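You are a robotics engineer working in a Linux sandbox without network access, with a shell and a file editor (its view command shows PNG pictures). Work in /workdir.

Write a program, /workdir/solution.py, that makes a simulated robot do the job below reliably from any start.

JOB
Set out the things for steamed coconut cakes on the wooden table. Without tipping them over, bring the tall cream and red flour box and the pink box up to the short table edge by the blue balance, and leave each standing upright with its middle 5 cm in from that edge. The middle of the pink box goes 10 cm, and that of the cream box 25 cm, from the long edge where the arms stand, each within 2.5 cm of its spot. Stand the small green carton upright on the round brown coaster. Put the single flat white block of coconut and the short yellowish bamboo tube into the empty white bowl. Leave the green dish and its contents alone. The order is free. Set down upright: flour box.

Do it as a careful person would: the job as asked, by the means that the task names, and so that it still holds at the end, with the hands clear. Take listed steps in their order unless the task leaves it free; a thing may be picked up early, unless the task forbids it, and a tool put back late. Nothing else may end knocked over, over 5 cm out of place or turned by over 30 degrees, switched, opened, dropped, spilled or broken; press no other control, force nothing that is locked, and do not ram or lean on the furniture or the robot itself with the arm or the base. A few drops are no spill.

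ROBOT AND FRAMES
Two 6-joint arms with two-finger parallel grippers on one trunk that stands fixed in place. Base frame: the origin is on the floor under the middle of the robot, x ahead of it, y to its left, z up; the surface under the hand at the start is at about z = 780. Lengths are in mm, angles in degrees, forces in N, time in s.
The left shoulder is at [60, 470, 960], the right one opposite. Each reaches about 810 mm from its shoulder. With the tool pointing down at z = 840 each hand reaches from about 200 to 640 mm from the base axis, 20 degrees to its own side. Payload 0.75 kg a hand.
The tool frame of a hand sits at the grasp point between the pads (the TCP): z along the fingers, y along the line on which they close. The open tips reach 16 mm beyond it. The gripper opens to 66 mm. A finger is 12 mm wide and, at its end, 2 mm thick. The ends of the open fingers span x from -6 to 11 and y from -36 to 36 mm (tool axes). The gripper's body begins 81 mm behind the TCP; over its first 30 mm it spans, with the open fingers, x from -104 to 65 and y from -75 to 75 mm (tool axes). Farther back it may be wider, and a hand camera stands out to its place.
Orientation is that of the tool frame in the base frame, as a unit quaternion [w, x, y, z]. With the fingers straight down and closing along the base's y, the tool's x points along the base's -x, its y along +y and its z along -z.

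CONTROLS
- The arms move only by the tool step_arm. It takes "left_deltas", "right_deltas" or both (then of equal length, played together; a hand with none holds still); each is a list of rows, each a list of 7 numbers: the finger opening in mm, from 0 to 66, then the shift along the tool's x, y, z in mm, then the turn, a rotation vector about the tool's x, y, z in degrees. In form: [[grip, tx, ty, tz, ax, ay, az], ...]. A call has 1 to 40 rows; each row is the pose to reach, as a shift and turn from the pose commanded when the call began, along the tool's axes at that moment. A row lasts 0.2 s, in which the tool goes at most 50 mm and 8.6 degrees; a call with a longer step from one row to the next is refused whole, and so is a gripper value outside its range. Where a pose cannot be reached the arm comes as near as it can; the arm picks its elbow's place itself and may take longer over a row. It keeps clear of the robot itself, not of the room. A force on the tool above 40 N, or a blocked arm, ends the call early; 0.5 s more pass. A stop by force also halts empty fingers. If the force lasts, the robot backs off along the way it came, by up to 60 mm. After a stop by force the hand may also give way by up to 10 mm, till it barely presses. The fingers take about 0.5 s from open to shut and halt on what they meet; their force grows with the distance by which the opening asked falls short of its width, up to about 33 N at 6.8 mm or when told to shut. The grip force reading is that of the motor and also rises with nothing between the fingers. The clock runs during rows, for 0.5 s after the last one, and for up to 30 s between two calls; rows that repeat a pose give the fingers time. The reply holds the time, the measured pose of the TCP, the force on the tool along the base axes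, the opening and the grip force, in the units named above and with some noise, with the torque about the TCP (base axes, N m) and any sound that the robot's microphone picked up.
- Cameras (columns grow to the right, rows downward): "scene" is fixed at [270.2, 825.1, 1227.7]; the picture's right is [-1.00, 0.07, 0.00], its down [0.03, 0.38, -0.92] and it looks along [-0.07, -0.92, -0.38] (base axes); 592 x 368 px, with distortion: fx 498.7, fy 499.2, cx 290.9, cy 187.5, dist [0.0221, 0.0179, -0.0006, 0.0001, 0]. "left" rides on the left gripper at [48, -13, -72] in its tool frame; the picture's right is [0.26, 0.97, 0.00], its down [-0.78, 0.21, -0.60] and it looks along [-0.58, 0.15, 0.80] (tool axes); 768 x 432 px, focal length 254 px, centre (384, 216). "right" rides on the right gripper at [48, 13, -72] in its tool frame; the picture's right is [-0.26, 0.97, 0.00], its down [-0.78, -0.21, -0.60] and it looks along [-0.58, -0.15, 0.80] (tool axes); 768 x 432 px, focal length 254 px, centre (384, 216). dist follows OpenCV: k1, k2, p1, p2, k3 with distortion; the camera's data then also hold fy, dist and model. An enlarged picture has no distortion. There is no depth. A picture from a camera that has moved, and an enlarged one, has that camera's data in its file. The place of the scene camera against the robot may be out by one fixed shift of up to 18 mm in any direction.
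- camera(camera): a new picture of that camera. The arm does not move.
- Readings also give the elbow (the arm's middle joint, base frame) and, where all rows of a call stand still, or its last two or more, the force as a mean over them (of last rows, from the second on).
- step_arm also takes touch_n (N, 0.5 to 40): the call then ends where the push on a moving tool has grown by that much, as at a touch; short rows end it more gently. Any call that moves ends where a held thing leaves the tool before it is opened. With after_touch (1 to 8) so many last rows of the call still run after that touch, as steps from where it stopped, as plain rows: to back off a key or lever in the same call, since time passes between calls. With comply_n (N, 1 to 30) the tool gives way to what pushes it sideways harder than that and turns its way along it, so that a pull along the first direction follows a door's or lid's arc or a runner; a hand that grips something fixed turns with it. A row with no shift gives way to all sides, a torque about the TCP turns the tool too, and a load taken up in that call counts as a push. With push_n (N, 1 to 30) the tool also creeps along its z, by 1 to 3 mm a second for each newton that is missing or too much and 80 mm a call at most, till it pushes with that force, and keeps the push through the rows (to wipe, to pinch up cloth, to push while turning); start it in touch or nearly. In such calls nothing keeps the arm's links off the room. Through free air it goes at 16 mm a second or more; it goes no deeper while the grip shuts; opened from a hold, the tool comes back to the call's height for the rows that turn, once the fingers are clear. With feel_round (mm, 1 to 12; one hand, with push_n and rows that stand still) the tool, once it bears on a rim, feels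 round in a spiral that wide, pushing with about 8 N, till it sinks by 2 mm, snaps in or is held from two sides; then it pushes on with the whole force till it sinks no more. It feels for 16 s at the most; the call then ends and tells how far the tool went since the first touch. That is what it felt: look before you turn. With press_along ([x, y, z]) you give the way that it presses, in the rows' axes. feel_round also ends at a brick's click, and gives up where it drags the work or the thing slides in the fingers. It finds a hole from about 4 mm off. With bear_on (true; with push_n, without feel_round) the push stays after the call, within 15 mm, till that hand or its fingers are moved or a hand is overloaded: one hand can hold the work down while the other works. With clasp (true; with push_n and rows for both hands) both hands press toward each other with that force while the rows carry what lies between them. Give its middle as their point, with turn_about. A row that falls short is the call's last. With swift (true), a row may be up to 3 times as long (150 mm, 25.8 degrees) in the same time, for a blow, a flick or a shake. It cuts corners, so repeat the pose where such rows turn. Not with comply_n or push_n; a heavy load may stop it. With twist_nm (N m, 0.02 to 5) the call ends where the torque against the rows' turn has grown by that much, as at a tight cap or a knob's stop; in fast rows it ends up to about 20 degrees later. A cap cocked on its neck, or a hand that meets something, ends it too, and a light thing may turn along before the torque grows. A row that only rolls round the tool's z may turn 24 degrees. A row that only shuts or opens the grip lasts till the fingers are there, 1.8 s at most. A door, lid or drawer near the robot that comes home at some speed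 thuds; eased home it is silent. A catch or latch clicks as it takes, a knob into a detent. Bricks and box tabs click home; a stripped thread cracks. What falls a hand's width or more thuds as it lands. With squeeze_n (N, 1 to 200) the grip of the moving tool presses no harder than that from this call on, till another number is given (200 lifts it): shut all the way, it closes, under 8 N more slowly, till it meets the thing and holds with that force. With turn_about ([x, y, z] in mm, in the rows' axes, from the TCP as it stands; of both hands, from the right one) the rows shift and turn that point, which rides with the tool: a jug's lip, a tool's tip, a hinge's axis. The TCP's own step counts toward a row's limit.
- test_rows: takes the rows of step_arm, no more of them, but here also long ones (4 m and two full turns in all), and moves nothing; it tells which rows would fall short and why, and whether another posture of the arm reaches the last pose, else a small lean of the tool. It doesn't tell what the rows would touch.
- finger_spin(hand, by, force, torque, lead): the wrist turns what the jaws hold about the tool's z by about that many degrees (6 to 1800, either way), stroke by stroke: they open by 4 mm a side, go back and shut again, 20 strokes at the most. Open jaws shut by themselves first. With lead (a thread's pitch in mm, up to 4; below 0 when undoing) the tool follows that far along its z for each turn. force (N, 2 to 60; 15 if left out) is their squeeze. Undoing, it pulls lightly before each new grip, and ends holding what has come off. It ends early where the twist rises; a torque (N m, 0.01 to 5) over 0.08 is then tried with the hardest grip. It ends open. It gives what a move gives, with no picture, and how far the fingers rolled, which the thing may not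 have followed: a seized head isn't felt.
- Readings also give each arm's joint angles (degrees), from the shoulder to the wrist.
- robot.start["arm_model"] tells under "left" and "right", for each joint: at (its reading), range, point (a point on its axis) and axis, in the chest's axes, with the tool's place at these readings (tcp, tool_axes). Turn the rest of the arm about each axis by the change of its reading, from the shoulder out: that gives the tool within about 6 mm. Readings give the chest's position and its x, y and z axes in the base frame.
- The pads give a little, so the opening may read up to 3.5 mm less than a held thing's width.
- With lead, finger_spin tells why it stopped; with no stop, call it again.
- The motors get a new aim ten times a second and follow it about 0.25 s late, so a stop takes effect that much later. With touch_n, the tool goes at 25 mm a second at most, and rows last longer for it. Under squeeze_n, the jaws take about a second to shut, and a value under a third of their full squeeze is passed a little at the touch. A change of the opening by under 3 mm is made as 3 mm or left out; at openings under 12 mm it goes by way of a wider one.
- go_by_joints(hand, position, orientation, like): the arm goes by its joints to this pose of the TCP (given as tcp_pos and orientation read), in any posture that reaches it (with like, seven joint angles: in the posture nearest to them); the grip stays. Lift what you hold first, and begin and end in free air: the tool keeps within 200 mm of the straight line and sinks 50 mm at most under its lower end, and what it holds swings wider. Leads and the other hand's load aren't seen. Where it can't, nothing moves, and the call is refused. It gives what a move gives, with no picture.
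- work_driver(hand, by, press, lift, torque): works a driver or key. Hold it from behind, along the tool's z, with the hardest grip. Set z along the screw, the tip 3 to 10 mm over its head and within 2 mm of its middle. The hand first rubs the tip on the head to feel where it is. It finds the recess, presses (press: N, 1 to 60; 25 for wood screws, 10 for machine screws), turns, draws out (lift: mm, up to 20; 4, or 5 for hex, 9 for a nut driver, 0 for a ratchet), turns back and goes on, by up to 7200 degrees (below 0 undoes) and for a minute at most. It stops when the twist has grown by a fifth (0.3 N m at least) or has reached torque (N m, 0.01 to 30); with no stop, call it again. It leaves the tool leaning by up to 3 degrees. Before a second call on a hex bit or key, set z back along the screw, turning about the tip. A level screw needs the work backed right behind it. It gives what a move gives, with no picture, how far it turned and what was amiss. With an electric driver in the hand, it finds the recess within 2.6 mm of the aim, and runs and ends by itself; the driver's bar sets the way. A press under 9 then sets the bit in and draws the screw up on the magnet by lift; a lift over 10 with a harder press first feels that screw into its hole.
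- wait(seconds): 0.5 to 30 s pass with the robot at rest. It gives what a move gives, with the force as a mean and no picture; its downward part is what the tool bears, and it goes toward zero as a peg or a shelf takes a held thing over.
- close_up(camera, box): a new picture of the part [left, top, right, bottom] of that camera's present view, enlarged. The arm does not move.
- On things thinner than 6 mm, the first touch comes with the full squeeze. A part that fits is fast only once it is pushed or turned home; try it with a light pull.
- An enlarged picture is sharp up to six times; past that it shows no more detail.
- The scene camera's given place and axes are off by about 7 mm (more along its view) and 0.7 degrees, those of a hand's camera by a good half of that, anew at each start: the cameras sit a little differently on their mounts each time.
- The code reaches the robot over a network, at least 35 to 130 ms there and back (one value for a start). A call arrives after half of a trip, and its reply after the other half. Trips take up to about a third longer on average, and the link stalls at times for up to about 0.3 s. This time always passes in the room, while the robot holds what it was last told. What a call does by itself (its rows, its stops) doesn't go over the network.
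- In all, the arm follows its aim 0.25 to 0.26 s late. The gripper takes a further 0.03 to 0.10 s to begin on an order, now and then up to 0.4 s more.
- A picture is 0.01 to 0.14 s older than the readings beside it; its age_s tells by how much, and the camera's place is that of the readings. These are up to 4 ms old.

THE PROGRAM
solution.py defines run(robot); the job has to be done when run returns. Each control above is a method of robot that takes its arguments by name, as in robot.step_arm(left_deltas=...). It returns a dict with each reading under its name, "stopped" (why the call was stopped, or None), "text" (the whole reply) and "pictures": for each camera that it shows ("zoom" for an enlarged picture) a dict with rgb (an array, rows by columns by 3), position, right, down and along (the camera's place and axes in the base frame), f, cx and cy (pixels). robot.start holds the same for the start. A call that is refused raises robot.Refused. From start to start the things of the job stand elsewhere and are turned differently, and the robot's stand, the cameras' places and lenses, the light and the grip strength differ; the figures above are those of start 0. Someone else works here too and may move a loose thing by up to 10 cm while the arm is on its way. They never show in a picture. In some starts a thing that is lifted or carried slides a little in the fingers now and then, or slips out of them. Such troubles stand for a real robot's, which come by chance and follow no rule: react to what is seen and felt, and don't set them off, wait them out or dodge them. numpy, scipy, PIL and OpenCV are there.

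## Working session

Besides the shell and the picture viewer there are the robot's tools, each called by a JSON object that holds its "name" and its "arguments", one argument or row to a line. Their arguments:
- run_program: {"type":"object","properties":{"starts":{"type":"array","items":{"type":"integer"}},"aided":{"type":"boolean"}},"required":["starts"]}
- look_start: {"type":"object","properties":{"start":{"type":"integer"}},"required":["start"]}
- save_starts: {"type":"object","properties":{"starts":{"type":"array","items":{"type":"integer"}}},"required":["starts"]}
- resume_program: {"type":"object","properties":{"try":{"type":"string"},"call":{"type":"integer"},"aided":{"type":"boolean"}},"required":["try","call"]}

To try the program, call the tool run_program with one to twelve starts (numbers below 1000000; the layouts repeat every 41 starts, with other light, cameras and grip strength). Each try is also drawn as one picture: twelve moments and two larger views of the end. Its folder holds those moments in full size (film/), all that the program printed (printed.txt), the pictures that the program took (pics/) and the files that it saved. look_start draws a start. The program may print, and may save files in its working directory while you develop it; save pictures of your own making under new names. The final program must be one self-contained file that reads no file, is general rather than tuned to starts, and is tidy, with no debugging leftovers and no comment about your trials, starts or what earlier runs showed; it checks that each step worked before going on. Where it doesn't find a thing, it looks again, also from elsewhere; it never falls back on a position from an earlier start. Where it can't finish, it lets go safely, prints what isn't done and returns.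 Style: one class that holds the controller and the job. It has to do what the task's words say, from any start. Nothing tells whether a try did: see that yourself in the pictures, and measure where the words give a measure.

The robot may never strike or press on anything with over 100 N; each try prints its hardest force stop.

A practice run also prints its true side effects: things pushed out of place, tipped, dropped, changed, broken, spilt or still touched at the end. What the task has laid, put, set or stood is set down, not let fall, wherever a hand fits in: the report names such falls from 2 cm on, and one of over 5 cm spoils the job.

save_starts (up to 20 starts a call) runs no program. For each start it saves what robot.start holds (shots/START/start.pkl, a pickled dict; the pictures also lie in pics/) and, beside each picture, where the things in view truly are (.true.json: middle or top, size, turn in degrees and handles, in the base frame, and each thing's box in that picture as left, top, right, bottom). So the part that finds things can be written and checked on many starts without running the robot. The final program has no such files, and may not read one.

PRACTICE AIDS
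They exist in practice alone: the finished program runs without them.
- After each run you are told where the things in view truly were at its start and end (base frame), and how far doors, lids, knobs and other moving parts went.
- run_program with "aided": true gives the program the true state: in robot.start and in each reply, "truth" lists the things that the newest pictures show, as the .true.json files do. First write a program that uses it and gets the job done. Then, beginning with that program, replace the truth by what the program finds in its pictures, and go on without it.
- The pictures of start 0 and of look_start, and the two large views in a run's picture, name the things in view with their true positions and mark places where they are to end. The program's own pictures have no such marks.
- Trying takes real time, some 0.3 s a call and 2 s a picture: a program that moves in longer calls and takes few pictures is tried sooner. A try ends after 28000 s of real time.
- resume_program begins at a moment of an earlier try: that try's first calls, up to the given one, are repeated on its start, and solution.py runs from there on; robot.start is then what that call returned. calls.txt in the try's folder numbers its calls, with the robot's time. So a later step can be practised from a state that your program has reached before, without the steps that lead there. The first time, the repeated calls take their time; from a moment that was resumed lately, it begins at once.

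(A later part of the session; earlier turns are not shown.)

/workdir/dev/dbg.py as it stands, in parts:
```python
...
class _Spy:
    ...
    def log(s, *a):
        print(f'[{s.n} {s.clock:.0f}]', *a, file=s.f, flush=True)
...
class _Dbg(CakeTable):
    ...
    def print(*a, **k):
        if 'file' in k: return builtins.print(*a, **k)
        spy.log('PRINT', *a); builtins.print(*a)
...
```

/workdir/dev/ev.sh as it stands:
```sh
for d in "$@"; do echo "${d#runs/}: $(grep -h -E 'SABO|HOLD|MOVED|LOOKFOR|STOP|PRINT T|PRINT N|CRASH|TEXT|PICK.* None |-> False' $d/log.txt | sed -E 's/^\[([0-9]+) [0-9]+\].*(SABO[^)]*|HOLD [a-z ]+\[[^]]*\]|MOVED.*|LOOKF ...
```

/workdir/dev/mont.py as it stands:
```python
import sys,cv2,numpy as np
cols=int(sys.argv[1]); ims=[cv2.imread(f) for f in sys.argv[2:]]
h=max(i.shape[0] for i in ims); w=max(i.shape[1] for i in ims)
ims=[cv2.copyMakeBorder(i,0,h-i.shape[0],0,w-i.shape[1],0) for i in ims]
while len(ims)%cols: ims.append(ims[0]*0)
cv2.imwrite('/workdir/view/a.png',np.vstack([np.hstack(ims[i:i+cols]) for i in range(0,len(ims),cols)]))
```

{"name": "run_program", "arguments": {
  "starts": [2,6,7,9,10,11,13,16,19,24],
  "aided": true
}}

```text
start 2: the program ran to its end; ended at 266 s after 209 calls; force stops 0; side effects: none; picture: runs/017_start2/film.png
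truly, at the start (base frame, mm): jelly powder box middle [318.0, -343.0, 845.0], turned 0.0 degrees; wooden table top [675.0, 350.0, 780.0], turned 0.0 degrees; rice flour box middle [554.0, -344.0, 870.0], turned 0.0 degrees; coconut milk carton middle [581.0, -251.0, 835.0], turned 3.0 degrees; coaster middle [346.0, -223.0, 783.0], turned -105.0 degrees; coconut piece middle [296.0, 107.0, 788.0], turned -143.0 degrees; egg bowl middle [465.0, -51.0, 816.0], turned -89.0 degrees; bamboo tube middle [283.0, -38.0, 815.0], turned -172.0 degrees; dumpling middle [373.0, 263.0, 801.0], turned -13.0 degrees; dumpling middle [440.0, 237.0, 799.0], turned 0.0 degrees; balance weight plate middle [560.0, -550.0, 861.0], turned to 0.0 degrees (shut 0.0, open 12.0); dumpling tray middle [420.0, 297.0, 796.0], turned 0.0 degrees; dumpling middle [374.0, 331.0, 801.0], turned 85.0 degrees; dumpling middle [478.0, 297.0, 801.0], turned -22.0 degrees; dumpling middle [437.0, 347.0, 799.0], turned -28.0 degrees; tempeh slice middle [660.0, 51.0, 791.0], turned 0.0 degrees
truly, at the end (base frame, mm): jelly powder box middle [348.0, -350.0, 845.0], turned 0.0 degrees; wooden table top [675.0, 350.0, 780.0], turned 0.0 degrees; rice flour box middle [495.0, -349.0, 870.0], turned 0.0 degrees; coconut milk carton middle [346.0, -223.0, 841.0], turned -12.0 degrees; coaster middle [346.0, -223.0, 783.0], turned -105.0 degrees; coconut piece middle [454.0, -47.0, 803.0], turned -110.0 degrees; egg bowl middle [465.0, -51.0, 816.0], turned -89.0 degrees; bamboo tube middle [464.0, -52.0, 846.0], turned -180.0 degrees; dumpling middle [374.0, 331.0, 801.0], turned 85.0 degrees; dumpling middle [373.0, 263.0, 801.0], turned -13.0 degrees; dumpling middle [437.0, 347.0, 799.0], turned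 -28.0 degrees; dumpling tray middle [420.0, 297.0, 796.0], turned 0.0 degrees; dumpling middle [440.0, 237.0, 799.0], turned 0.0 degrees; dumpling middle [478.0, 297.0, 801.0], turned -22.0 degrees
truly, parts that move: balance weight plate turns from 0 (shut) to 12 (open) degrees: 0 at the start, 0 to 0 on the way, 0 at the end; balance beam turns from 0 (shut) to 7 (open) degrees: -0 at the start, -0 to -0 on the way, -0 at the end; balance goods pan turns from 0 (shut) to 12 (open) degrees: 0 at the start, 0 to 0 on the way, 0 at the end
Trouble: the coconut has slipped out.
All is set out.

start 6: the program ran to its end; ended at 262 s after 212 calls; force stops 0; side effects: none; picture: runs/017_start6/film.png
truly, at the start (base frame, mm): jelly powder box middle [330.0, -147.0, 845.0], turned 0.0 degrees; rice flour box middle [490.0, -323.0, 870.0], turned 0.0 degrees; coconut milk carton middle [523.0, -246.0, 835.0], turned -53.0 degrees; coaster middle [476.0, -129.0, 783.0], turned 156.0 degrees; coconut piece middle [271.0, 204.0, 788.0], turned -158.0 degrees; egg bowl middle [425.0, 28.0, 816.0], turned -84.0 degrees; bamboo tube middle [231.0, 136.0, 815.0], turned -79.0 degrees; dumpling middle [390.0, 316.0, 799.0], turned 0.0 degrees; balance weight plate middle [510.0, -550.0, 861.0], turned to 0.0 degrees (shut 0.0, open 12.0); dumpling middle [323.0, 342.0, 801.0], turned -13.0 degrees; tempeh slice middle [610.0, 130.0, 791.0], turned 0.0 degrees
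truly, at the end (base frame, mm): jelly powder box middle [301.0, -350.0, 845.0], turned -1.0 degrees; wooden table top [625.0, 350.0, 780.0], turned 0.0 degrees; rice flour box middle [450.0, -350.0, 870.0], turned 0.0 degrees; coconut milk carton middle [477.0, -129.0, 841.0], turned 7.0 degrees; coaster middle [477.0, -128.0, 783.0], turned 156.0 degrees; coconut piece middle [425.0, 29.0, 803.0], turned -142.0 degrees; egg bowl middle [425.0, 28.0, 816.0], turned -84.0 degrees; bamboo tube middle [405.0, 13.0, 829.0], turned 48.0 degrees; dumpling middle [323.0, 342.0, 801.0], turned -13.0 degrees; dumpling middle [324.0, 410.0, 801.0], turned 85.0 degrees; dumpling middle [390.0, 316.0, 799.0], turned 0.0 degrees; dumpling tray middle [370.0, 376.0, 796.0], turned 0.0 degrees; dumpling middle [387.0, 426.0, 799.0], turned -28.0 degrees; dumpling middle [428.0, 376.0, 801.0], turned -22.0 degrees; balance weight plate middle [510.0, -550.0, 861.0], turned to 0.0 degrees (shut 0.0, open 12.0)
truly, parts that move: balance weight plate turns from 0 (shut) to 12 (open) degrees: 0 at the start, 0 to 0 on the way, 0 at the end; balance beam turns from 0 (shut) to 7 (open) degrees: -0 at the start, -0 to -0 on the way, -0 at the end; balance goods pan turns from 0 (shut) to 12 (open) degrees: 0 at the start, 0 to 0 on the way, 0 at the end
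Trouble: the tube has slipped out.
All is set out.

start 7: the program ran to its end; ended at 357 s after 267 calls; force stops 0; side effects: none; picture: runs/017_start7/film.png
truly, at the start (base frame, mm): jelly powder box middle [317.0, -278.0, 845.0], turned 0.0 degrees; wooden table top [625.0, 400.0, 780.0], turned 0.0 degrees; rice flour box middle [499.0, -197.0, 870.0], turned 0.0 degrees; coconut milk carton middle [536.0, -46.0, 835.0], turned 173.0 degrees; coaster middle [339.0, -118.0, 783.0], turned 30.0 degrees; coconut piece middle [292.0, 262.0, 788.0], turned 104.0 degrees; egg bowl middle [440.0, 107.0, 816.0], turned 0.0 degrees; bamboo tube middle [307.0, 136.0, 815.0], turned -93.0 degrees; dumpling middle [390.0, 377.0, 799.0], turned 0.0 degrees; dumpling middle [323.0, 403.0, 801.0], turned -13.0 degrees
truly, at the end (base frame, mm): jelly powder box middle [299.0, -298.0, 845.0], turned 0.0 degrees; rice flour box middle [448.0, -297.0, 870.0], turned 0.0 degrees; coconut milk carton middle [339.0, -118.0, 841.0], turned -158.0 degrees; coaster middle [339.0, -117.0, 783.0], turned 30.0 degrees; coconut piece middle [303.0, 215.0, 788.0], turned -9.0 degrees; egg bowl middle [440.0, 107.0, 816.0], turned 0.0 degrees; bamboo tube middle [440.0, 107.0, 830.0], turned -90.0 degrees; dumpling middle [323.0, 403.0, 801.0], turned -13.0 degrees; dumpling middle [390.0, 377.0, 799.0], turned 0.0 degrees; dumpling middle [324.0, 471.0, 801.0], turned 85.0 degrees; dumpling tray middle [370.0, 437.0, 796.0], turned 0.0 degrees; dumpling middle [387.0, 487.0, 799.0], turned -28.0 degrees; dumpling middle [428.0, 437.0, 801.0], turned -22.0 degrees; balance weight plate middle [510.0, -500.0, 861.0], turned to 0.0 degrees (shut 0.0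, open 12.0)
truly, parts that move: balance weight plate turns from 0 (shut) to 12 (open) degrees: 0 at the start, 0 to 0 on the way, 0 at the end; balance beam turns from 0 (shut) to 7 (open) degrees: -0 at the start, -0 to -0 on the way, -0 at the end; balance goods pan turns from 0 (shut) to 12 (open) degrees: 0 at the start, 0 to 0 on the way, 0 at the end
Trouble: the coconut has slipped out.
Trouble: something has been moved.
Not in place: coconut.

start 9: the program ran to its end; ended at 324 s after 241 calls; force stops 0; side effects: none; picture: runs/017_start9/film.png
truly, at the start (base frame, mm): jelly powder box middle [251.0, -427.0, 845.0], turned 0.0 degrees; rice flour box middle [441.0, -358.0, 870.0], turned 0.0 degrees; coconut milk carton middle [511.0, -168.0, 835.0], turned 84.0 degrees; coaster middle [355.0, -206.0, 783.0], turned 161.0 degrees; coconut piece middle [289.0, 60.0, 788.0], turned 5.0 degrees; egg bowl middle [440.0, -38.0, 816.0], turned 0.0 degrees; bamboo tube middle [320.0, -24.0, 815.0], turned -129.0 degrees; dumpling middle [390.0, 232.0, 799.0], turned 0.0 degrees; dumpling middle [323.0, 258.0, 801.0], turned -13.0 degrees; balance weight plate middle [510.0, -600.0, 861.0], turned to 0.0 degrees (shut 0.0, open 12.0); dumpling tray middle [370.0, 292.0, 796.0], turned 0.0 degrees; tempeh slice middle [610.0, 46.0, 791.0], turned 0.0 degrees; dumpling middle [428.0, 292.0, 801.0], turned -22.0 degrees; tempeh slice middle [610.0, 82.0, 791.0], turned 0.0 degrees; dumpling middle [324.0, 326.0, 801.0], turned 85.0 degrees; tempeh dish middle [610.0, 82.0, 795.0], turned 0.0 degrees
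truly, at the end (base frame, mm): jelly powder box middle [299.0, -399.0, 845.0], turned 0.0 degrees; wooden table top [625.0, 300.0, 780.0], turned 0.0 degrees; rice flour box middle [448.0, -399.0, 870.0], turned -1.0 degrees; coconut milk carton middle [356.0, -206.0, 841.0], turned 68.0 degrees; coaster middle [356.0, -205.0, 783.0], turned 161.0 degrees; coconut piece middle [440.0, -37.0, 803.0], turned 20.0 degrees; egg bowl middle [440.0, -38.0, 816.0], turned 0.0 degrees; bamboo tube middle [440.0, -37.0, 846.0], turned -105.0 degrees; dumpling middle [324.0, 326.0, 801.0], turned 85.0 degrees; dumpling middle [323.0, 258.0, 801.0], turned -13.0 degrees; dumpling middle [387.0, 342.0, 799.0], turned -28.0 degrees; dumpling tray middle [370.0, 292.0, 796.0], turned 0.0 degrees; dumpling middle [390.0, 232.0, 799.0], turned 0.0 degrees; dumpling middle [428.0, 292.0, 801.0], turned -22.0 degrees
truly, parts that move: balance weight plate turns from 0 (shut) to 12 (open) degrees: 0 at the start, 0 to 0 on the way, 0 at the end; balance beam turns from 0 (shut) to 7 (open) degrees: -0 at the start, -0 to -0 on the way, -0 at the end; balance goods pan turns from 0 (shut) to 12 (open) degrees: 0 at the start, 0 to 0 on the way, 0 at the end
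Trouble: the tube has slipped out.
All is set out.

start 10: the program ran to its end; ended at 324 s after 268 calls; force stops 0; side effects: none; picture: runs/017_start10/film.png
truly, at the start (base frame, mm): jelly powder box middle [318.0, -254.0, 845.0], turned 0.0 degrees; rice flour box middle [455.0, -128.0, 870.0], turned 0.0 degrees; coconut milk carton middle [476.0, -54.0, 835.0], turned -153.0 degrees; coaster middle [248.0, -7.0, 783.0], turned -2.0 degrees; coconut piece middle [319.0, 257.0, 788.0], turned -134.0 degrees; egg bowl middle [387.0, 100.0, 816.0], turned 0.0 degrees; bamboo tube middle [246.0, 79.0, 815.0], turned -5.0 degrees; tempeh slice middle [557.0, 184.0, 791.0], turned 0.0 degrees; balance weight plate middle [510.0, -550.0, 861.0], turned to 0.0 degrees (shut 0.0, open 12.0); tempeh slice middle [557.0, 220.0, 791.0], turned 0.0 degrees; tempeh dish middle [557.0, 220.0, 795.0], turned 0.0 degrees; dumpling middle [337.0, 370.0, 799.0], turned 0.0 degrees; tempeh slice middle [557.0, 256.0, 791.0], turned 0.0 degrees; dumpling middle [270.0, 396.0, 801.0], turned -13.0 degrees
truly, at the end (base frame, mm): jelly powder box middle [301.0, -349.0, 845.0], turned 0.0 degrees; rice flour box middle [443.0, -348.0, 870.0], turned -1.0 degrees; coconut milk carton middle [249.0, -7.0, 841.0], turned -137.0 degrees; coaster middle [248.0, -6.0, 783.0], turned -2.0 degrees; coconut piece middle [387.0, 99.0, 803.0], turned -87.0 degrees; egg bowl middle [387.0, 100.0, 816.0], turned 0.0 degrees; bamboo tube middle [388.0, 100.0, 846.0], turned -24.0 degrees; dumpling middle [337.0, 370.0, 799.0], turned 0.0 degrees; dumpling tray middle [317.0, 430.0, 796.0], turned 0.0 degrees; dumpling middle [375.0, 430.0, 801.0],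 turned -22.0 degrees; balance weight plate middle [510.0, -550.0, 861.0], turned to 0.0 degrees (shut 0.0, open 12.0)
truly, parts that move: balance weight plate turns from 0 (shut) to 12 (open) degrees: 0 at the start, 0 to 0 on the way, 0 at the end; balance beam turns from 0 (shut) to 7 (open) degrees: -0 at the start, -0 to -0 on the way, -0 at the end; balance goods pan turns from 0 (shut) to 12 (open) degrees: 0 at the start, 0 to 0 on the way, 0 at the end
Trouble: the tube has slipped out.
All is set out.

start 11: the program ran to its end; ended at 308 s after 247 calls; force stops 0; side effects: none; picture: runs/017_start11/film.png
truly, at the start (base frame, mm): jelly powder box middle [379.0, -295.0, 845.0], turned 0.0 degrees; wooden table top [625.0, 300.0, 780.0], turned 0.0 degrees; rice flour box middle [523.0, -357.0, 870.0], turned 0.0 degrees; coconut milk carton middle [545.0, -189.0, 835.0], turned -132.0 degrees; coaster middle [350.0, -151.0, 783.0], turned 12.0 degrees; coconut piece middle [343.0, 146.0, 788.0], turned -2.0 degrees; egg bowl middle [519.0, 50.0, 816.0], turned 0.0 degrees; bamboo tube middle [401.0, -6.0, 815.0], turned 117.0 degrees; dumpling middle [402.0, 346.0, 801.0], turned -13.0 degrees
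truly, at the end (base frame, mm): jelly powder box middle [299.0, -398.0, 845.0], turned 0.0 degrees; wooden table top [625.0, 300.0, 780.0], turned 0.0 degrees; rice flour box middle [450.0, -398.0, 870.0], turned 0.0 degrees; coconut milk carton middle [351.0, -149.0, 841.0], turned -103.0 degrees; coaster middle [350.0, -151.0, 783.0], turned 12.0 degrees; coconut piece middle [523.0, 46.0, 803.0], turned -32.0 degrees; egg bowl middle [519.0, 50.0, 816.0], turned 0.0 degrees; bamboo tube middle [519.0, 49.0, 829.0], turned -133.0 degrees
truly, parts that move: balance weight plate turns from 0 (shut) to 12 (open) degrees: 0 at the start, 0 to 0 on the way, 0 at the end; balance beam turns from 0 (shut) to 7 (open) degrees: -0 at the start, -0 to -0 on the way, -0 at the end; balance goods pan turns from 0 (shut) to 12 (open) degrees: 0 at the start, 0 to 0 on the way, 0 at the end
Trouble: the tube has slipped out.
All is set out.

start 13: the program ran to its end; ended at 313 s after 246 calls; force stops 0; side effects: none; picture: runs/017_start13/film.png
truly, at the start (base frame, mm): jelly powder box middle [379.0, -273.0, 845.0], turned 0.0 degrees; wooden table top [625.0, 300.0, 780.0], turned 0.0 degrees; rice flour box middle [524.0, -391.0, 870.0], turned 0.0 degrees; coconut milk carton middle [549.0, -115.0, 835.0], turned 106.0 degrees; coaster middle [362.0, -158.0, 783.0], turned 17.0 degrees; coconut piece middle [481.0, 218.0, 788.0], turned 126.0 degrees; egg bowl middle [473.0, 45.0, 816.0], turned -173.0 degrees; bamboo tube middle [308.0, 110.0, 815.0], turned 157.0 degrees; balance weight plate middle [510.0, -600.0, 861.0], turned to 0.0 degrees (shut 0.0, open 12.0); dumpling middle [439.0, 320.0, 799.0], turned 0.0 degrees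; dumpling middle [372.0, 346.0, 801.0], turned -13.0 degrees
truly, at the end (base frame, mm): jelly powder box middle [301.0, -400.0, 845.0], turned 0.0 degrees; wooden table top [625.0, 300.0, 780.0], turned 0.0 degrees; rice flour box middle [451.0, -399.0, 870.0], turned 0.0 degrees; coconut milk carton middle [363.0, -157.0, 841.0], turned 106.0 degrees; coaster middle [362.0, -158.0, 783.0], turned 17.0 degrees; coconut piece middle [473.0, 42.0, 803.0], turned 120.0 degrees; egg bowl middle [473.0, 45.0, 816.0], turned -173.0 degrees; bamboo tube middle [475.0, 45.0, 846.0], turned -168.0 degrees; dumpling middle [372.0, 346.0, 801.0], turned -13.0 degrees; dumpling middle [373.0, 414.0, 801.0], turned 85.0 degrees; dumpling middle [439.0, 320.0, 799.0], turned 0.0 degrees; dumpling tray middle [419.0, 380.0, 796.0], turned 0.0 degrees; dumpling middle [436.0, 430.0, 799.0], turned -28.0 degrees; dumpling middle [477.0, 380.0, 801.0], turned -22.0 degrees
truly, parts that move: balance weight plate turns from 0 (shut) to 12 (open) degrees: 0 at the start, 0 to 0 on the way, 0 at the end; balance beam turns from 0 (shut) to 7 (open) degrees: -0 at the start, -0 to -0 on the way, -0 at the end; balance goods pan turns from 0 (shut) to 12 (open) degrees: 0 at the start, 0 to 0 on the way, 0 at the end
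Trouble: the tube has slipped out.
All is set out.

start 16: the program ran to its end; ended at 352 s after 275 calls; force stops 0; side effects: none; picture: runs/017_start16/film.png
truly, at the start (base frame, mm): jelly powder box middle [265.0, -182.0, 845.0], turned 0.0 degrees; wooden table top [625.0, 350.0, 780.0], turned 0.0 degrees; rice flour box middle [502.0, -189.0, 870.0], turned 0.0 degrees; coconut milk carton middle [545.0, -98.0, 835.0], turned 69.0 degrees; coaster middle [394.0, -98.0, 783.0], turned 174.0 degrees; coconut piece middle [418.0, 233.0, 788.0], turned 180.0 degrees; egg bowl middle [378.0, 73.0, 816.0], turned -93.0 degrees; bamboo tube middle [248.0, 4.0, 815.0], turned -40.0 degrees; balance weight plate middle [510.0, -550.0, 861.0], turned to 0.0 degrees (shut 0.0, open 12.0); tempeh slice middle [557.0, 184.0, 791.0], turned 0.0 degrees; tempeh slice middle [557.0, 220.0, 791.0], turned 0.0 degrees; tempeh dish middle [557.0, 220.0, 795.0], turned 0.0 degrees; dumpling middle [337.0, 370.0, 799.0], turned 0.0 degrees; tempeh slice middle [557.0, 256.0, 791.0], turned 0.0 degrees; dumpling middle [270.0, 396.0, 801.0], turned -13.0 degrees
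truly, at the end (base frame, mm): jelly powder box middle [301.0, -349.0, 845.0], turned 0.0 degrees; rice flour box middle [449.0, -349.0, 870.0], turned 0.0 degrees; coconut milk carton middle [392.0, -96.0, 841.0], turned 99.0 degrees; coaster middle [394.0, -98.0, 783.0], turned 174.0 degrees; coconut piece middle [378.0, 73.0, 803.0], turned 165.0 degrees; egg bowl middle [378.0, 73.0, 816.0], turned -94.0 degrees; bamboo tube middle [377.0, 72.0, 846.0], turned -3.0 degrees; dumpling middle [270.0, 396.0, 801.0], turned -13.0 degrees; dumpling middle [337.0, 370.0, 799.0], turned 0.0 degrees; dumpling middle [271.0, 464.0, 801.0], turned 85.0 degrees; dumpling tray middle [317.0, 430.0, 796.0], turned 0.0 degrees; balance weight plate middle [510.0, -550.0, 861.0], turned to 0.0 degrees (shut 0.0, open 12.0)
truly, parts that move: balance weight plate turns from 0 (shut) to 12 (open) degrees: 0 at the start, 0 to 0 on the way, 0 at the end; balance beam turns from 0 (shut) to 7 (open) degrees: -0 at the start, -0 to -0 on the way, -0 at the end; balance goods pan turns from 0 (shut) to 12 (open) degrees: 0 at the start, 0 to 0 on the way, 0 at the end
Trouble: something has been moved.
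Trouble: the tube has slipped out.
All is set out.

start 19: the program ran to its end; ended at 384 s after 309 calls; force stops 0; side effects: none; picture: runs/017_start19/film.png
truly, at the start (base frame, mm): jelly powder box middle [340.0, -280.0, 845.0], turned 0.0 degrees; rice flour box middle [415.0, -206.0, 870.0], turned 0.0 degrees; coconut milk carton middle [476.0, -25.0, 835.0], turned -40.0 degrees; coaster middle [244.0, -80.0, 783.0], turned -110.0 degrees; coconut piece middle [293.0, 269.0, 788.0], turned 147.0 degrees; egg bowl middle [388.0, 100.0, 816.0], turned 0.0 degrees; bamboo tube middle [260.0, 52.0, 815.0], turned 89.0 degrees; tempeh slice middle [558.0, 184.0, 791.0], turned 0.0 degrees; dumpling middle [338.0, 370.0, 799.0], turned 0.0 degrees; tempeh slice middle [558.0, 220.0, 791.0], turned 0.0 degrees; tempeh dish middle [558.0, 220.0, 795.0], turned 0.0 degrees; dumpling middle [271.0, 396.0, 801.0], turned -13.0 degrees; tempeh slice middle [558.0, 256.0, 791.0], turned 0.0 degrees
truly, at the end (base frame, mm): jelly powder box middle [301.0, -348.0, 845.0], turned 0.0 degrees; wooden table top [625.0, 350.0, 780.0], turned 0.0 degrees; rice flour box middle [450.0, -349.0, 870.0], turned 0.0 degrees; coconut milk carton middle [244.0, -82.0, 841.0], turned -40.0 degrees; coaster middle [245.0, -81.0, 783.0], turned -110.0 degrees; coconut piece middle [390.0, 98.0, 803.0], turned 149.0 degrees; egg bowl middle [391.0, 98.0, 816.0], turned 1.0 degrees; bamboo tube middle [393.0, 97.0, 846.0], turned 105.0 degrees; dumpling middle [271.0, 396.0, 801.0], turned -13.0 degrees; dumpling middle [338.0, 370.0, 799.0], turned 0.0 degrees; dumpling middle [272.0, 464.0, 801.0], turned 85.0 degrees; dumpling tray middle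 [318.0, 430.0, 796.0], turned 0.0 degrees; dumpling middle [376.0, 430.0, 801.0], turned -22.0 degrees; dumpling middle [335.0, 480.0, 799.0], turned -28.0 degrees; balance weight plate middle [510.0, -550.0, 861.0], turned to 0.0 degrees (shut 0.0, open 12.0)
truly, parts that move: balance weight plate turns from 0 (shut) to 12 (open) degrees: 0 at the start, 0 to 0 on the way, 0 at the end; balance beam turns from 0 (shut) to 7 (open) degrees: -0 at the start, -0 to -0 on the way, -0 at the end; balance goods pan turns from 0 (shut) to 12 (open) degrees: 0 at the start, 0 to 0 on the way, 0 at the end
Trouble: something has been moved.
Trouble: the tube has slipped out.
Trouble: there is no clear way for the left hand.
Trouble: the tube cannot be set down as planned.
Trouble: there is no clear way for the left hand.
Trouble: the tube cannot be set down as planned.
All is set out.

start 24: the program ran to its end; ended at 327 s after 260 calls; force stops 0; side effects: none; picture: runs/017_start24/film.png
truly, at the start (base frame, mm): jelly powder box middle [296.0, -246.0, 845.0], turned 0.0 degrees; rice flour box middle [491.0, -256.0, 870.0], turned 0.0 degrees; coconut milk carton middle [555.0, -77.0, 835.0], turned 8.0 degrees; coaster middle [394.0, -145.0, 783.0], turned 55.0 degrees; coconut piece middle [235.0, 178.0, 788.0], turned -112.0 degrees; egg bowl middle [440.0, 65.0, 816.0], turned 0.0 degrees; bamboo tube middle [237.0, -48.0, 815.0], turned -124.0 degrees; balance weight plate middle [510.0, -500.0, 861.0], turned to 0.0 degrees (shut 0.0, open 12.0); dumpling middle [390.0, 335.0, 799.0], turned 0.0 degrees; dumpling middle [323.0, 361.0, 801.0], turned -13.0 degrees; tempeh slice middle [610.0, 149.0, 791.0], turned 0.0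 degrees; tempeh slice middle [610.0, 185.0, 791.0], turned 0.0 degrees; tempeh dish middle [610.0, 185.0, 795.0], turned 0.0 degrees
truly, at the end (base frame, mm): jelly powder box middle [301.0, -299.0, 845.0], turned 0.0 degrees; wooden table top [625.0, 400.0, 780.0], turned 0.0 degrees; rice flour box middle [446.0, -300.0, 870.0], turned 0.0 degrees; coconut milk carton middle [392.0, -144.0, 841.0], turned 9.0 degrees; coaster middle [394.0, -145.0, 783.0], turned 55.0 degrees; coconut piece middle [324.0, 99.0, 788.0], turned -147.0 degrees; egg bowl middle [440.0, 65.0, 816.0], turned 0.0 degrees; bamboo tube middle [440.0, 64.0, 830.0], turned -117.0 degrees; dumpling middle [323.0, 361.0, 801.0], turned -13.0 degrees; dumpling middle [324.0, 429.0, 801.0], turned 85.0 degrees; dumpling middle [390.0, 335.0, 799.0], turned 0.0 degrees; dumpling tray middle [370.0, 395.0, 796.0], turned 0.0 degrees; dumpling middle [387.0, 445.0, 799.0], turned -28.0 degrees; dumpling middle [428.0, 395.0, 801.0], turned -22.0 degrees; balance weight plate middle [510.0, -500.0, 861.0], turned to 0.0 degrees (shut 0.0, open 12.0)
truly, parts that move: balance weight plate turns from 0 (shut) to 12 (open) degrees: 0 at the start, 0 to 0 on the way, 0 at the end; balance beam turns from 0 (shut) to 7 (open) degrees: -0 at the start, -0 to -0 on the way, -0 at the end; balance goods pan turns from 0 (shut) to 12 (open) degrees: 0 at the start, 0 to 0 on the way, 0 at the end
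Trouble: the coconut has slipped out.
Not in place: coconut.
```

```bash
cd /workdir && sh dev/ev.sh runs/017_*; sed -n '/SABO/,$p' runs/017_start7/log.txt | grep -v -E "grip|held" | cut -c1-210; echo; sed -n '/SABO/,$p' runs/017_start24/log.txt | grep -v -E "grip|held" | cut -c1-210
```

```text
017_start10: 76 HOLD flour box [ 1.8 0. 19.9];76 MOVED ['flour box'];79 HOLD flour box [ 2.4 -0.1 26.4];79 MOVED ['flour box'];129 HOLD carton [ 0.9 -0. 4.9];213 SABOTAGE ('tube', 105;214 TEXT heard: thud;215 PRINT Trouble: the tube has slipped out.;219 LOOKFOR tube; 0.91 0.96 
017_start11: 186 HOLD tube [-3.4 0. 2.3];189 HOLD tube [12.3 0. 21. ];189 MOVED ['tube'];192 SABOTAGE ('tube', 135;194 PRINT Trouble: the tube has slipped out.;198 LOOKFOR tube; 0.87 0.92 
017_start13: 130 MOVED ['coconut'];191 SABOTAGE ('tube', 105;192 TEXT heard: thud;193 PRINT Trouble: the tube has slipped out.;197 LOOKFOR tube; 0.9 0.94 
017_start16: 139 MOVED ['coaster'];139 LOOKFOR coaster;193 MOVED ['tube'];193 PRINT Trouble: something has been moved.;212 SABOTAGE ('tube', 105;213 TEXT heard: thud;214 PRINT Trouble: the tube has slipped out.;218 LOOKFOR tube; 0.91 0.96 
017_start19: 183 MOVED ['tube'];183 PRINT Trouble: something has been moved.;195 HOLD tube [-2. 0. 0.3];202 SABOTAGE ('tube', 105;203 TEXT heard: thud;204 PRINT Trouble: the tube has slipped out.;208 LOOKFOR tube;226 PRINT Trouble: there is no clear way for the left hand.;228 PRINT Trouble: the tube cannot be set down as planned.;251 PRINT Trouble: there is no clear way for the left hand.;253 PRINT Trouble: the tube cannot be set down as planned.; 0.91 0.95 
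017_start2: 38 HOLD pink box [ 1.8 0. 21. ];38 MOVED ['pink box'];112 HOLD carton [-1.1 -0. 4.6];157 SABOTAGE ('coconut', 50;159 PRINT Trouble: the coconut has slipped out.;163 LOOKFOR coconut;192 HOLD tube [0.4 0. 3.6]; 0.94 
017_start24: 75 HOLD flour box [-4. -0. 2.5];157 SABOTAGE ('coconut', 100;159 PRINT Trouble: the coconut has slipped out.;163 LOOKFOR coconut;175 -> False;190 HOLD tube [-2. -0. 0.2];220 LOOKFOR coconut;234 -> False;237 MOVED ['coaster'];237 LOOKFOR coconut;252 -> False;252 LOOKFOR coaster;260 PRINT Not in place: coconut.; 0.95 
017_start6: 198 SABOTAGE ('tube', 80;200 PRINT Trouble: the tube has slipped out.;204 LOOKFOR tube; 0.92 
017_start7: 109 HOLD carton [-1. -0. -1.7];158 SABOTAGE ('coconut', 100;160 PRINT Trouble: the coconut has slipped out.;164 LOOKFOR coconut;176 -> False;185 MOVED ['tube'];185 PRINT Trouble: something has been moved.;185 LOOKFOR tube;233 LOOKFOR coconut;248 -> False;252 LOOKFOR coconut;266 -> False;267 PRINT Not in place: coconut.; 0.95 
017_start9: 182 SABOTAGE ('tube', 105;183 TEXT heard: thud;184 PRINT Trouble: the tube has slipped out.;188 LOOKFOR tube; 0.91 0.97 
[158 193] SABOTAGE ('coconut', 100) [379.7 183.4 897.7 -78.7   4.7]
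[160 200] PRINT Trouble: the coconut has slipped out.
[164 205]   look l [382.6 185.9 961.8 -78.    5.1] res [ 0.2  0.6  0.3 -0.1  0.   0. ] | coconut err[ 78.7 -35.2   0. ]/-70 TILT180  | coco0.8:0.03 coas0.3:0.66 
[164 205] LOOKFOR coconut
[167 212]   look l [ 419.5  135.3 1084.4   64.4  -10. ] res [ 0.3  0.5 -0.  -0.   0.2  0.1] | None   | coco0.4:0.08 
[170 215]   look l [ 384.8  122.8 1046.8   37.6   -1.5] res [-0.1  0.1  0.1 -0.   0.1  0. ] | None   | coco0.5:0.01 
[173 218]   look l [ 315.    79.  1056.5   29.    18.5] res [-0.7 -0.1  0.7 -0.1  0.1  0. ] | None   | coco0.6:0.00 
[176 222]   look l [ 309.1   86.8 1049.9   -8.     1.1] res [-0.2  0.4  0.2 -0.  -0.1 -0. ] | None   | coco0.7:0.00 
[176 222]   -> False False False
[176 222] PICK tube left [303.  136.8 837.2 -45.    5. ] -> [436.  107.9 852.  -45.    5. ] bowl w40.0 c5
[179 231]   look l [302.9 117.2 973.4 -29.3   3.5] res [-0.2  0.2  0.2 -0.1  0.  -0.2] | tube err[-3.3  0.4  0.2]  | tube1.0:0.99 coas0.3:0.70 
[182 234]   look l [297.2 142.7 913.9 -44.7   5.1] res [-0.5 -0.2  0.1 -0.2  0.2  0. ] | tube err[-3.6  0.1  0.2]  | tube1.0:0.98 
[185 237]   look l [299.4 140.7 876.6 -45.3   4.8] res [-1.1 -0.1  0.1 -0.1  0.1 -0. ] | tube err[ 72.4 -46.8   0.2]  | tube1.0:0.04 MOVED ['tube']
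[185 237] PRINT Trouble: something has been moved.
[185 237] LOOKFOR tube
[188 240]   look l [ 252.5  107.7 1090.    -8.8   -6.8] res [-0.3  0.5  0.4 -0.  -0.1 -0. ] | None   | tube1.0:0.00 
[188 240]   -> True [228.2 183.9 815. ] err[-2.8  0.9  0. ]
[188 240] PICK tube left [228.2 183.9 837.  -30.    0. ] -> [436.5 107.4 852.  -30.    0. ] bowl w40.0 c6
[191 249]   look l [239.1 149.9 991.6 -20.1  -2.8] res [-0.2  0.1  0.3 -0.1 -0.1  0. ] | tube err[-2.7  0.8  0. ]  | tube1.0:0.96 
[194 252]   look l [228.9 183.9 912.4 -30.4  -0.1] res [-0.5 -0.1 -0.1 -0.   0.1 -0.1] | tube err[-3.   0.8  0. ]  | tube1.0:0.89 
[197 255]   look l [227.7 186.9 877.  -30.4   0.1] res [-0.8 -0.1 -0.   0.   0.  -0.1] | tube err[-3.1  0.9  0. ]  | tube1.0:0.91 
[224 285]   lowered [ 0.9 -0.1 -1.3 -0.   0.1] [-10.9, 10.1, 0.1]
[229 291]   look l [436.4 108.  967.9 -29.7  -0.4] res [ 0.1  0.5 -0.3  0.1 -0.1  0. ] | tube err[-1.9  0.6  0. ]  | tube1.0:0.95 
[229 291]   inbowl tube [1.0, 0.95]
[233 298]   look r [ 258.7 -103.9 1083.9    6.6   28.7] res [ 0.2 -0.4  0.4 -0.  -0.  -0. ] | None   | coas0.2:0.33 
[233 298] LOOKFOR coconut
[237 305]   look l [ 351.4  118.8 1047.8  -63.7   -8.8] res [ 0.7  0.6  0.6 -0.1  0.  -0. ] | None   | coas0.3:0.60 
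[241 312]   look r [ 273.5  -67.9 1069.8   18.1   -3.2] res [ 0.   0.2  0.9 -0.   0.3 -0.2] | None   | coas0.6:0.62 
[244 317]   look r [ 272.3 -379.6 1047.2   65.8    4.5] res [-0.  -0.6  0.3  0.   0.3  0.1] | None   | tube1.0:0.58 
[248 324]   look l [ 375.   167.5 1042.4   -9.5   -3.3] res [ 0.6  0.  -0.5  0.1 -0.   0.1] | None   | coas0.5:0.68 
[248 324]   -> False False False
[252 330]   look r [ 342.9 -131.8 1143.   -20.    -3.5] res [-0.1  0.9  0.9 -0.2 -0.1 -0.1] | None   |  
[252 330] LOOKFOR coconut
[255 335]   look r [ 288.6  -88.4 1082.3   42.1   -6.6] res [-0.6 -0.2  0.4  0.   0.2  0. ] | None   |  
[259 342]   look l [ 307.2  268.4 1054.3  -65.    -8.3] res [ 0.5  0.2  0.3 -0.1  0.  -0. ] | None   | coas0.4:0.70 
[262 346]   look l [ 265.4  137.8 1045.5  -12.4   -0.5] res [-0.1  0.3  0.2 -0.  -0.1  0. ] | None   |  
[266 353]   look r [ 289.3 -347.6 1063.    65.6   -2.3] res [ 0.1 -0.7  0.6  0.   0.1  0. ] | None   | tube1.0:0.62 coas0.6:0.69 
[266 353]   -> False False False
[267 357] PRINT Not in place: coconut.
[267 357] END {'pink box': [295.0, -299.0, 845.0], 'flour box': [445.0, -299.0, 870.0], 'carton': [335.0, -118.0, 841.0], 'bowl': [437.0, 107.0, 816.0], 'dish': [607.0, 227.0, 796.0], 'tray': [366.0, 437.0, 795

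[157 180] SABOTAGE ('coconut', 100) [353.4  91.4 902.  -99.6  10.2]
[159 188] PRINT Trouble: the coconut has slipped out.
[163 193]   look l [358.4  99.3 962.2 -99.3  10.8] res [ 0.4 -0.1  0.1 -0.   0.1 -0.1] | coconut err[30.7 -8.9  0. ]/48 TILT180  | coco0.8:0.00 
[163 193] LOOKFOR coconut
[166 197]   look l [ 280.2   64.3 1057.3  -32.7   -6.9] res [-0.3  0.2  0.3 -0.   0.1  0.1] | None   | coco1.0:0.06 
[169 200]   look l [ 303.3  106.7 1096.9  -59.7    2.6] res [ 0.   0.3  0.1 -0.   0.1  0. ] | None   | coco1.0:0.11 coas0.6:0.63 
[172 204]   look l [ 242.3   39.6 1066.4  -12.8    7.5] res [-0.5  0.2  0.3 -0.   0.  -0. ] | None   | coco1.0:0.06 coas0.4:0.60 
[175 207]   look l [ 282.6   72.7 1056.6  -21.9    0.2] res [ 0.1 -0.  -0.1  0.  -0.1  0. ] | None   | coco1.0:0.01 
[175 207]   -> False False False
[175 207] PICK tube left [238.8 -48.1 837.3 -45.    5. ] -> [442.1  65.3 852.  -45.    5. ] bowl w40.0 c6
[178 217]   look l [254.3   7.1 973.5 -35.1   2.8] res [-0.2 -0.3 -0.2  0.  -0.1  0.1] | tube err[ 2.5 -0.4  0.3]  | tube1.0:0.97 coas0.6:0.63 
[181 219]   look l [234.  -41.9 914.  -45.3   4.8] res [-0.2 -0.1 -0.7  0.1 -0.  -0.1] | tube err[ 2.4 -0.   0.4]  | tube1.0:0.95 coas0.7:0.63 
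[184 222]   look l [237.2 -46.  879.8 -45.2   5.4] res [-0.1  0.2 -0.7  0.1 -0.   0. ] | tube err[2.4 0.2 0.4]  | tube1.0:0.93 coas0.7:0.64 
[190 229]   HOLD tube [-2.  -0.   0.2] [-0.  0. -0.]
[211 250]   lowered [-0.1  0.   0.1 -0.3  0. ] [-4.1, 5.6, 5.2]
[216 257]   look l [433.5  73.3 965.3 -45.3   5. ] res [-0.3  0.1 -0.4 -0.1 -0.1  0. ] | tube err[2.  1.3 0. ]  | tube1.0:0.91 
[216 257]   inbowl tube [1.0, 0.95]
[220 264]   look r [ 381.6 -110.2 1048.3   -0.8   13.2] res [-0.3  0.3  0.5 -0.1  0.1  0.1] | None   |  
[220 264] LOOKFOR coconut
[223 268]   look r [ 344.4 -247.  1053.    50.2   -7.9] res [-0.5 -0.6  0.6  0.  -0.   0.1] | None   | coas0.6:0.69 
[227 274]   look l [ 240.   134.5 1042.1   -7.7    5.3] res [-0.5 -0.2 -0.4  0.1 -0.1 -0.1] | None   |  
[230 278]   look l [ 375.   318.9 1084.2  -65.8   -9.6] res [-0.1  0.5  0.  -0.1  0.1  0.1] | None   |  
[234 285]   look r [ 226.7 -270.3 1056.5   59.3   -4.1] res [-0.2 -0.6 -0.   0.2  0.1  0. ] | None   | tube1.0:0.56 coas0.7:0.40 
[234 285]   -> False False False
[237 289]   look r [ 307.7  -91.6 1128.7   23.7    2.7] res [ 0.5 -0.   1.1  0.   0.1 -0.1] | None   | coas0.7:0.38 MOVED ['coaster']
[237 289] LOOKFOR coconut
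[241 296]   look l [ 223.    17.5 1071.2  -19.7    3.9] res [-0.6  0.9  0.5 -0.1 -0.1 -0. ] | None   |  
[245 302]   look r [ 371.4 -350.3 1061.3   59.7   -9.4] res [ 0.3 -0.5  0.9 -0.1  0.   0. ] | None   | tube1.0:0.69 coas0.5:0.65 
[249 309]   look l [ 293.7   27.3 1045.2    2.6   -1.4] res [-0.5 -0.3  0.4  0.   0.   0.1] | None   |  
[252 314]   look l [ 285.9  419.9 1039.8  -59.5    8.7] res [ 0.1 -0.1 -0.1 -0.1  0.   0.1] | None   | tube1.0:0.67 
[252 314]   -> False False False
[252 314] LOOKFOR coaster
[256 321]   look r [ 312.9 -156.8 1047.9    6.6   -6. ] res [ 0.1  0.1  0.4 -0.   0.  -0. ] | None   | coas0.8:0.46 
[259 324]   look r [ 307.9 -146.9 1082.5   52.2   -2.1] res [-0.2 -0.2  0.4  0.1  0.1 -0.1] | None   | coas0.7:0.60 
[259 324]   -> True [ 395.8 -143.7  783. ] err[1.8 1.3 0. ]
[260 327] PRINT Not in place: coconut.
[260 327] END {'pink box': [303.0, -301.0, 845.0], 'flour box': [449.0, -301.0, 870.0], 'carton': [395.0, -144.0, 841.0], 'bowl': [442.0, 65.0, 815.0], 'dish': [612.0, 185.0, 795.0], 'tray': [372.0, 395.0, 795.
```

```bash
cd /workdir && python3 dev/mont.py 2 runs/017_start24/o163.jpg runs/017_start24/o166.jpg runs/017_start7/o164.jpg runs/017_start7/o176.jpg
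```

```text
(no output)
```

View /workdir/view/a.png

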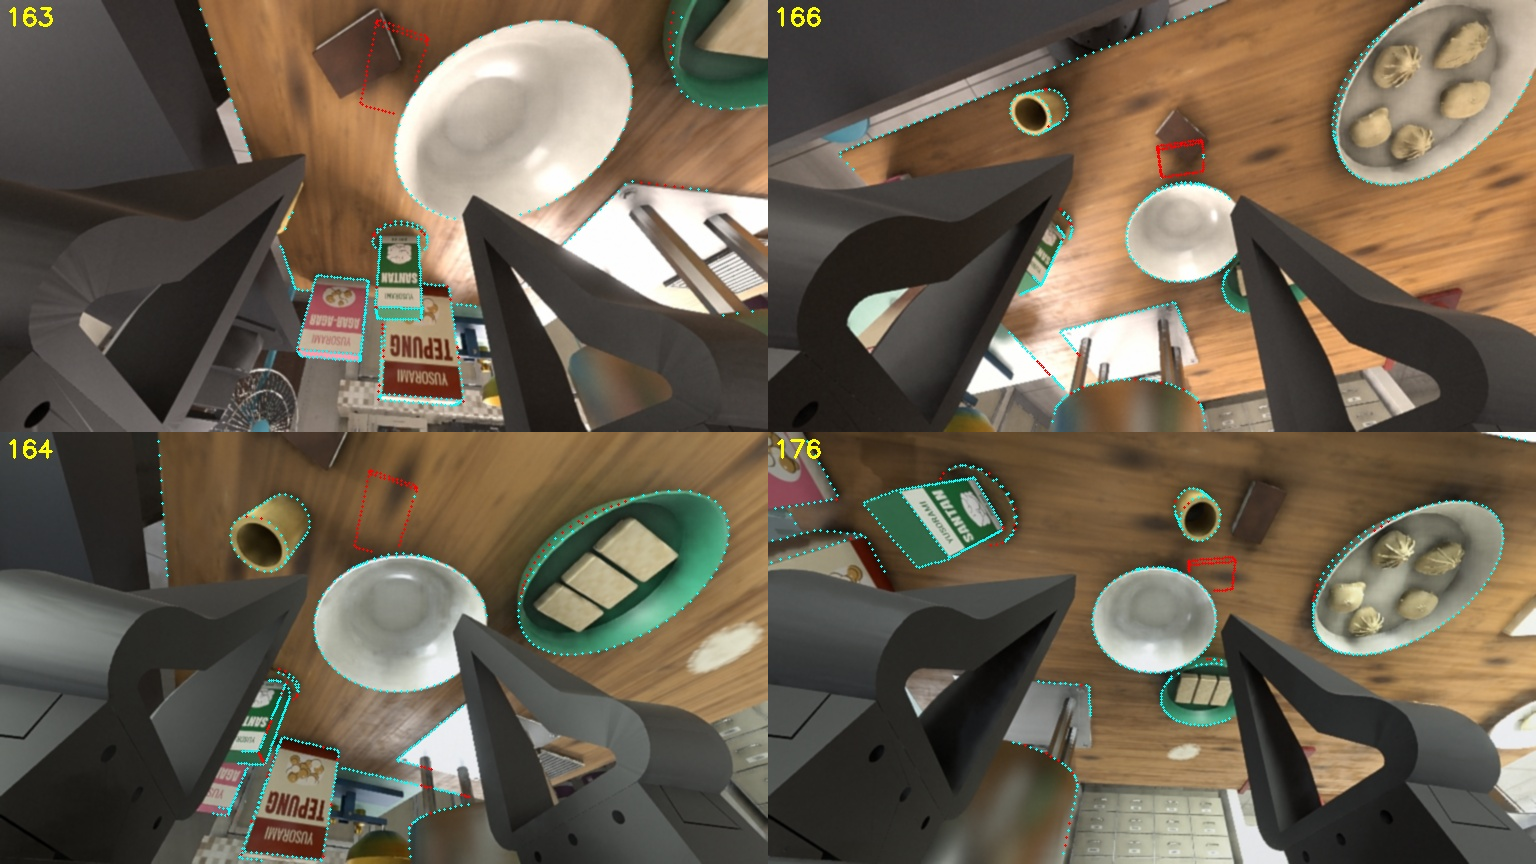

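```bash
cd /workdir && cat > /tmp/husk.py <<'EOF'
import sys; sys.path.insert(0,'dev')
from h import *
for f,(x,y),(wx,wy) in (('runs/017_start24/o163.jpg',(352,55),(300,120)),('runs/017_start24/o166.jpg',(410,128),(470,120)),('runs/017_start7/o164.jpg',(318,12),(450,20)),('runs/017_start7/o176.jpg',(490,78),(560,40))):
    im=cv2.GaussianBlur(cv2.imread(f)[...,::-1].astype(np.float32),(0,0),1); L=np.log(im+8); t=L[...,::2]-L[...,1:2]
    tt=t[::4,::4].reshape(-1,2); wood=np.median(tt[(tt[:,0]>.15)&(tt[:,1]<-.25)],0)
    p=(t[y-6:y+7,x-6:x+7]-wood).reshape(-1,2); np.set_printoptions(precision=2)
    w=(t[wy-15:wy+16,wx-25:wx+26]-wood).reshape(-1,2)
    print(f,im[y,x],wood,'husk',np.percentile(p,[5,50,95],axis=0).T.tolist(),'wood',np.percentile(w,[1,50,99],axis=0).T.round(2).tolist())
EOF
python3 /tmp/husk.py | sed -E 's/([0-9]\.[0-9]{2})[0-9]+/\1/g'; sed -n '/SABO/,$p' runs/017_start19/log.txt | cut -c1-180 | grep -v -E "look .*held|coas0" | head -50; cat dev/t_map.py
```

```text
runs/017_start24/o163.jpg [91.03 62.63 49.41] [ 0.32 -0.4 ] husk [[-0.02, 0.01, 0.03], [0.16, 0.19, 0.21]] wood [[-0.02, 0.02, 0.05], [-0.1, -0.04, 0.09]]
runs/017_start24/o166.jpg [101.29  70.5   53.99] [ 0.33 -0.41] husk [[-0.02, -0.00, 0.02], [0.16, 0.21, 0.24]] wood [[-0.01, 0.01, 0.03], [-0.04, -0.01, 0.03]]
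runs/017_start7/o164.jpg [63.57 49.61 39.66] [ 0.24 -0.4 ] husk [[-0.03, -0.01, 0.01], [0.18, 0.20, 0.22]] wood [[0.01, 0.03, 0.04], [-0.1, -0.06, -0.02]]
runs/017_start7/o176.jpg [67.38 51.61 38.97] [ 0.24 -0.38] husk [[-0.02, 0.00, 0.02], [0.13, 0.16, 0.18]] wood [[-0.02, -0.0, 0.01], [-0.03, 0.0, 0.04]]
[202 244] SABOTAGE ('tube', 105) [294.2 135.6 937.7 -28.4  10.1]
[203 249] TEXT heard: thud
[204 250] PRINT Trouble: the tube has slipped out.
[206 254]   grip 66.0 -> 66.0 0.1 [ 283.   141.7 1014.4  -29.1    9.8]
[208 255]   look l [ 283.9  141.5 1015.   -28.9    9.5] res [ 0.3  0.1  0.5 -0.   0.1 -0. ] | tube err[3.6 5.3 0. ]  | tube1.0:0.86 
[208 255] LOOKFOR tube
[211 259]   look l [ 267.3   86.7 1095.2   36.8   -0.1] res [0.3 0.5 0.5 0.1 0.2 0. ] | None   | coco1.0:0.68 
[211 259]   -> True [296.4 132.5 815. ] err[1.4 4.5 0. ]
[211 259] PICK tube left [293.8 133.2 836.5 -15.   20. ] -> [387.9 105.2 867.5 -15.   20. ] bowl w40.0 c10
[214 267]   look l [ 265.3  114.5 1002.2   11.3   10. ] res [ 0.3 -0.   0.4  0.2  0.1 -0.1] | tube err[2.6 4.3 0. ]  | tube1.0:0.92 
[217 270]   look l [267.6 140.1 912.6 -15.5  20.4] res [ 0.2 -0.2 -0.2  0.  -0.1 -0.1] | tube err[3.2 4.6 0. ]  | tube1.0:0.97 coco0.7:0.67 
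[220 273]   look l [280.1 140.2 877.2 -15.7  20.3] res [-0.4  0.4 -0.8 -0.  -0.1 -0.1] | tube err[2.9 5.1 0. ]  | tube1.0:0.98 coco0.6:0.58 
[223 278]   grip 0 -> 38.8 10.7 [296.1 132.7 836.6 -14.9  20.2]
[226 280] PRINT Trouble: there is no clear way for the left hand.
[228 283] PRINT Trouble: the tube cannot be set down as planned.
[234 289]   lowered [ 1.2 -0.8 -0.3 -0.3  0.5] [2.1, 0.4, 0.8]
[235 290]   grip 56.0 -> 55.8 0.0 [294.9 134.3 835.7 -14.6  19.7]
[237 294]   grip 66.0 -> 66.0 0.1 [268.9 142.5 912.4 -14.5  20. ]
[239 295] PICK tube left [296.  132.7 836.5 -15.   20. ] -> [388.2 105.9 867.5 -30.   20. ] bowl w40.0 c11
[242 302]   look l [270.1 139.8 912.7 -14.9  20. ] res [-0.5  0.5 -0.8  0.1 -0.1 -0.2] | tube err[2.6 5.1 0. ]  | tube1.0:0.94 coco0.7:0.67 
[245 305]   look l [280.2 136.6 878.2 -15.2  20.1] res [-0.9  0.2 -1.   0.  -0.1 -0.3] | tube err[ 2.4  5.3 -0. ]  | tube1.0:0.95 coco0.6:0.60 
[248 310]   grip 0 -> 34.7 10.6 [298.5 132.7 836.7 -15.   20. ]
[251 312] PRINT Trouble: there is no clear way for the left hand.
[253 315] PRINT Trouble: the tube cannot be set down as planned.
[261 322]   lowered [ 1.5 -0.8 -1.8  0.   0.5] [-0.5, 0.2, 6.7]
[262 323]   grip 56.0 -> 55.8 0.1 [300.3 130.7 834.1 -14.8  20.4]
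[264 327]   grip 66.0 -> 65.7 0.0 [274.5 138.  905.5 -14.7  20.1]
[266 328] PICK tube left [297.2 131.8 836.5 -15.   20. ] -> [388.2 105.1 867.5 -15.   20. ] bowl w40.0 c11
[275 344]   grip 0 -> 34.7 10.8 [300.  132.1 835.2 -14.8  20.2]
[299 367]   lowered [ 1.8 -1.1  0.3  0.1  0.7] [-1.6, 1.9, 3.2]
[300 368]   grip 56.0 -> 55.8 0.0 [394.7 102.3 866.1 -14.9  20.6]
[302 373]   grip 66.0 -> 65.7 0.1 [354.7 112.6 975.  -15.   20.6]
[304 374]   look l [354.8 112.7 975.1 -15.   20.7] res [-0.1 -0.4 -0.5  0.2  0.   0.1] | tube err[2.6 4.4 0. ]  | tube1.0:0.95 
[304 374]   inbowl tube [1.0, 0.95]
[308 381]   look r [ 233.1 -109.1 1093.1   20.7   20. ] res [0.1 0.4 0.6 0.  0.1 0. ] | None   | coco0.7:0.57 
[309 384] PRINT All is set out.
[309 384] END {'pink box': [304.0, -346.0, 845.0], 'flour box': [454.0, -347.0, 870.0], 'carton': [247.0, -79.0, 841.0], 'bowl': [394.0, 103.0, 816.0], 'dish': [561.0, 224.0, 795.0
import sys; sys.path.insert(0,'dev')
from h import *
S=load(sorted(glob.glob('src/*.py')))
def views_of(d):
    st=int(d.split('start')[1]); f=d+'/start.pkl'
    s=pickle.load(open(f if os.path.exists(f) else f'shots/{st}/start.pkl','rb')); L=pickle.load(open(d+'/tape.pkl','rb'))
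    R=S.Record(start=s); c=S.CakeTable(R); views=[]; pics=sorted(glob.glob(d+'/pics/*.png'))[3:]
    for k,kw,o in L:
        if k=='wait': R.wait=lambda seconds,r=o:r
        if k=='camera':
            o['pictures'][kw['camera']]['rgb']=cv2.imread(pics[len(views)])[...,::-1]; R.camera=lambda camera:o
            views.append(c.snap(c.arms[kw['camera']=='right']))
            if len(views)==8: break
    return st,c,views
def one(d):
    t0=time.time(); st,c,views=views_of(d); T=truth(st); c.map_table(views)
    out=f'{d[5:]:12s} {time.time()-t0:.0f}s'
    for n in S.KINDS:
        if n not in c.things: out+=f' |{n[:4]} MISSING'; continue
        p,R=c.where(n); sh,f=c.agreement(views,n,p,R); e=p[:2]-T[n][0][:2] if n in T else np.zeros(2)
        if f<.76 or np.hypot(*e)>8: out+=f' |{n[:4]} {e[0]:.0f},{e[1]:.0f} {f:.2f}'
    print(out,flush=True)
if __name__=='__main__':
    from multiprocessing import Pool
    Pool(2).map(one,sys.argv[1:],1)
```

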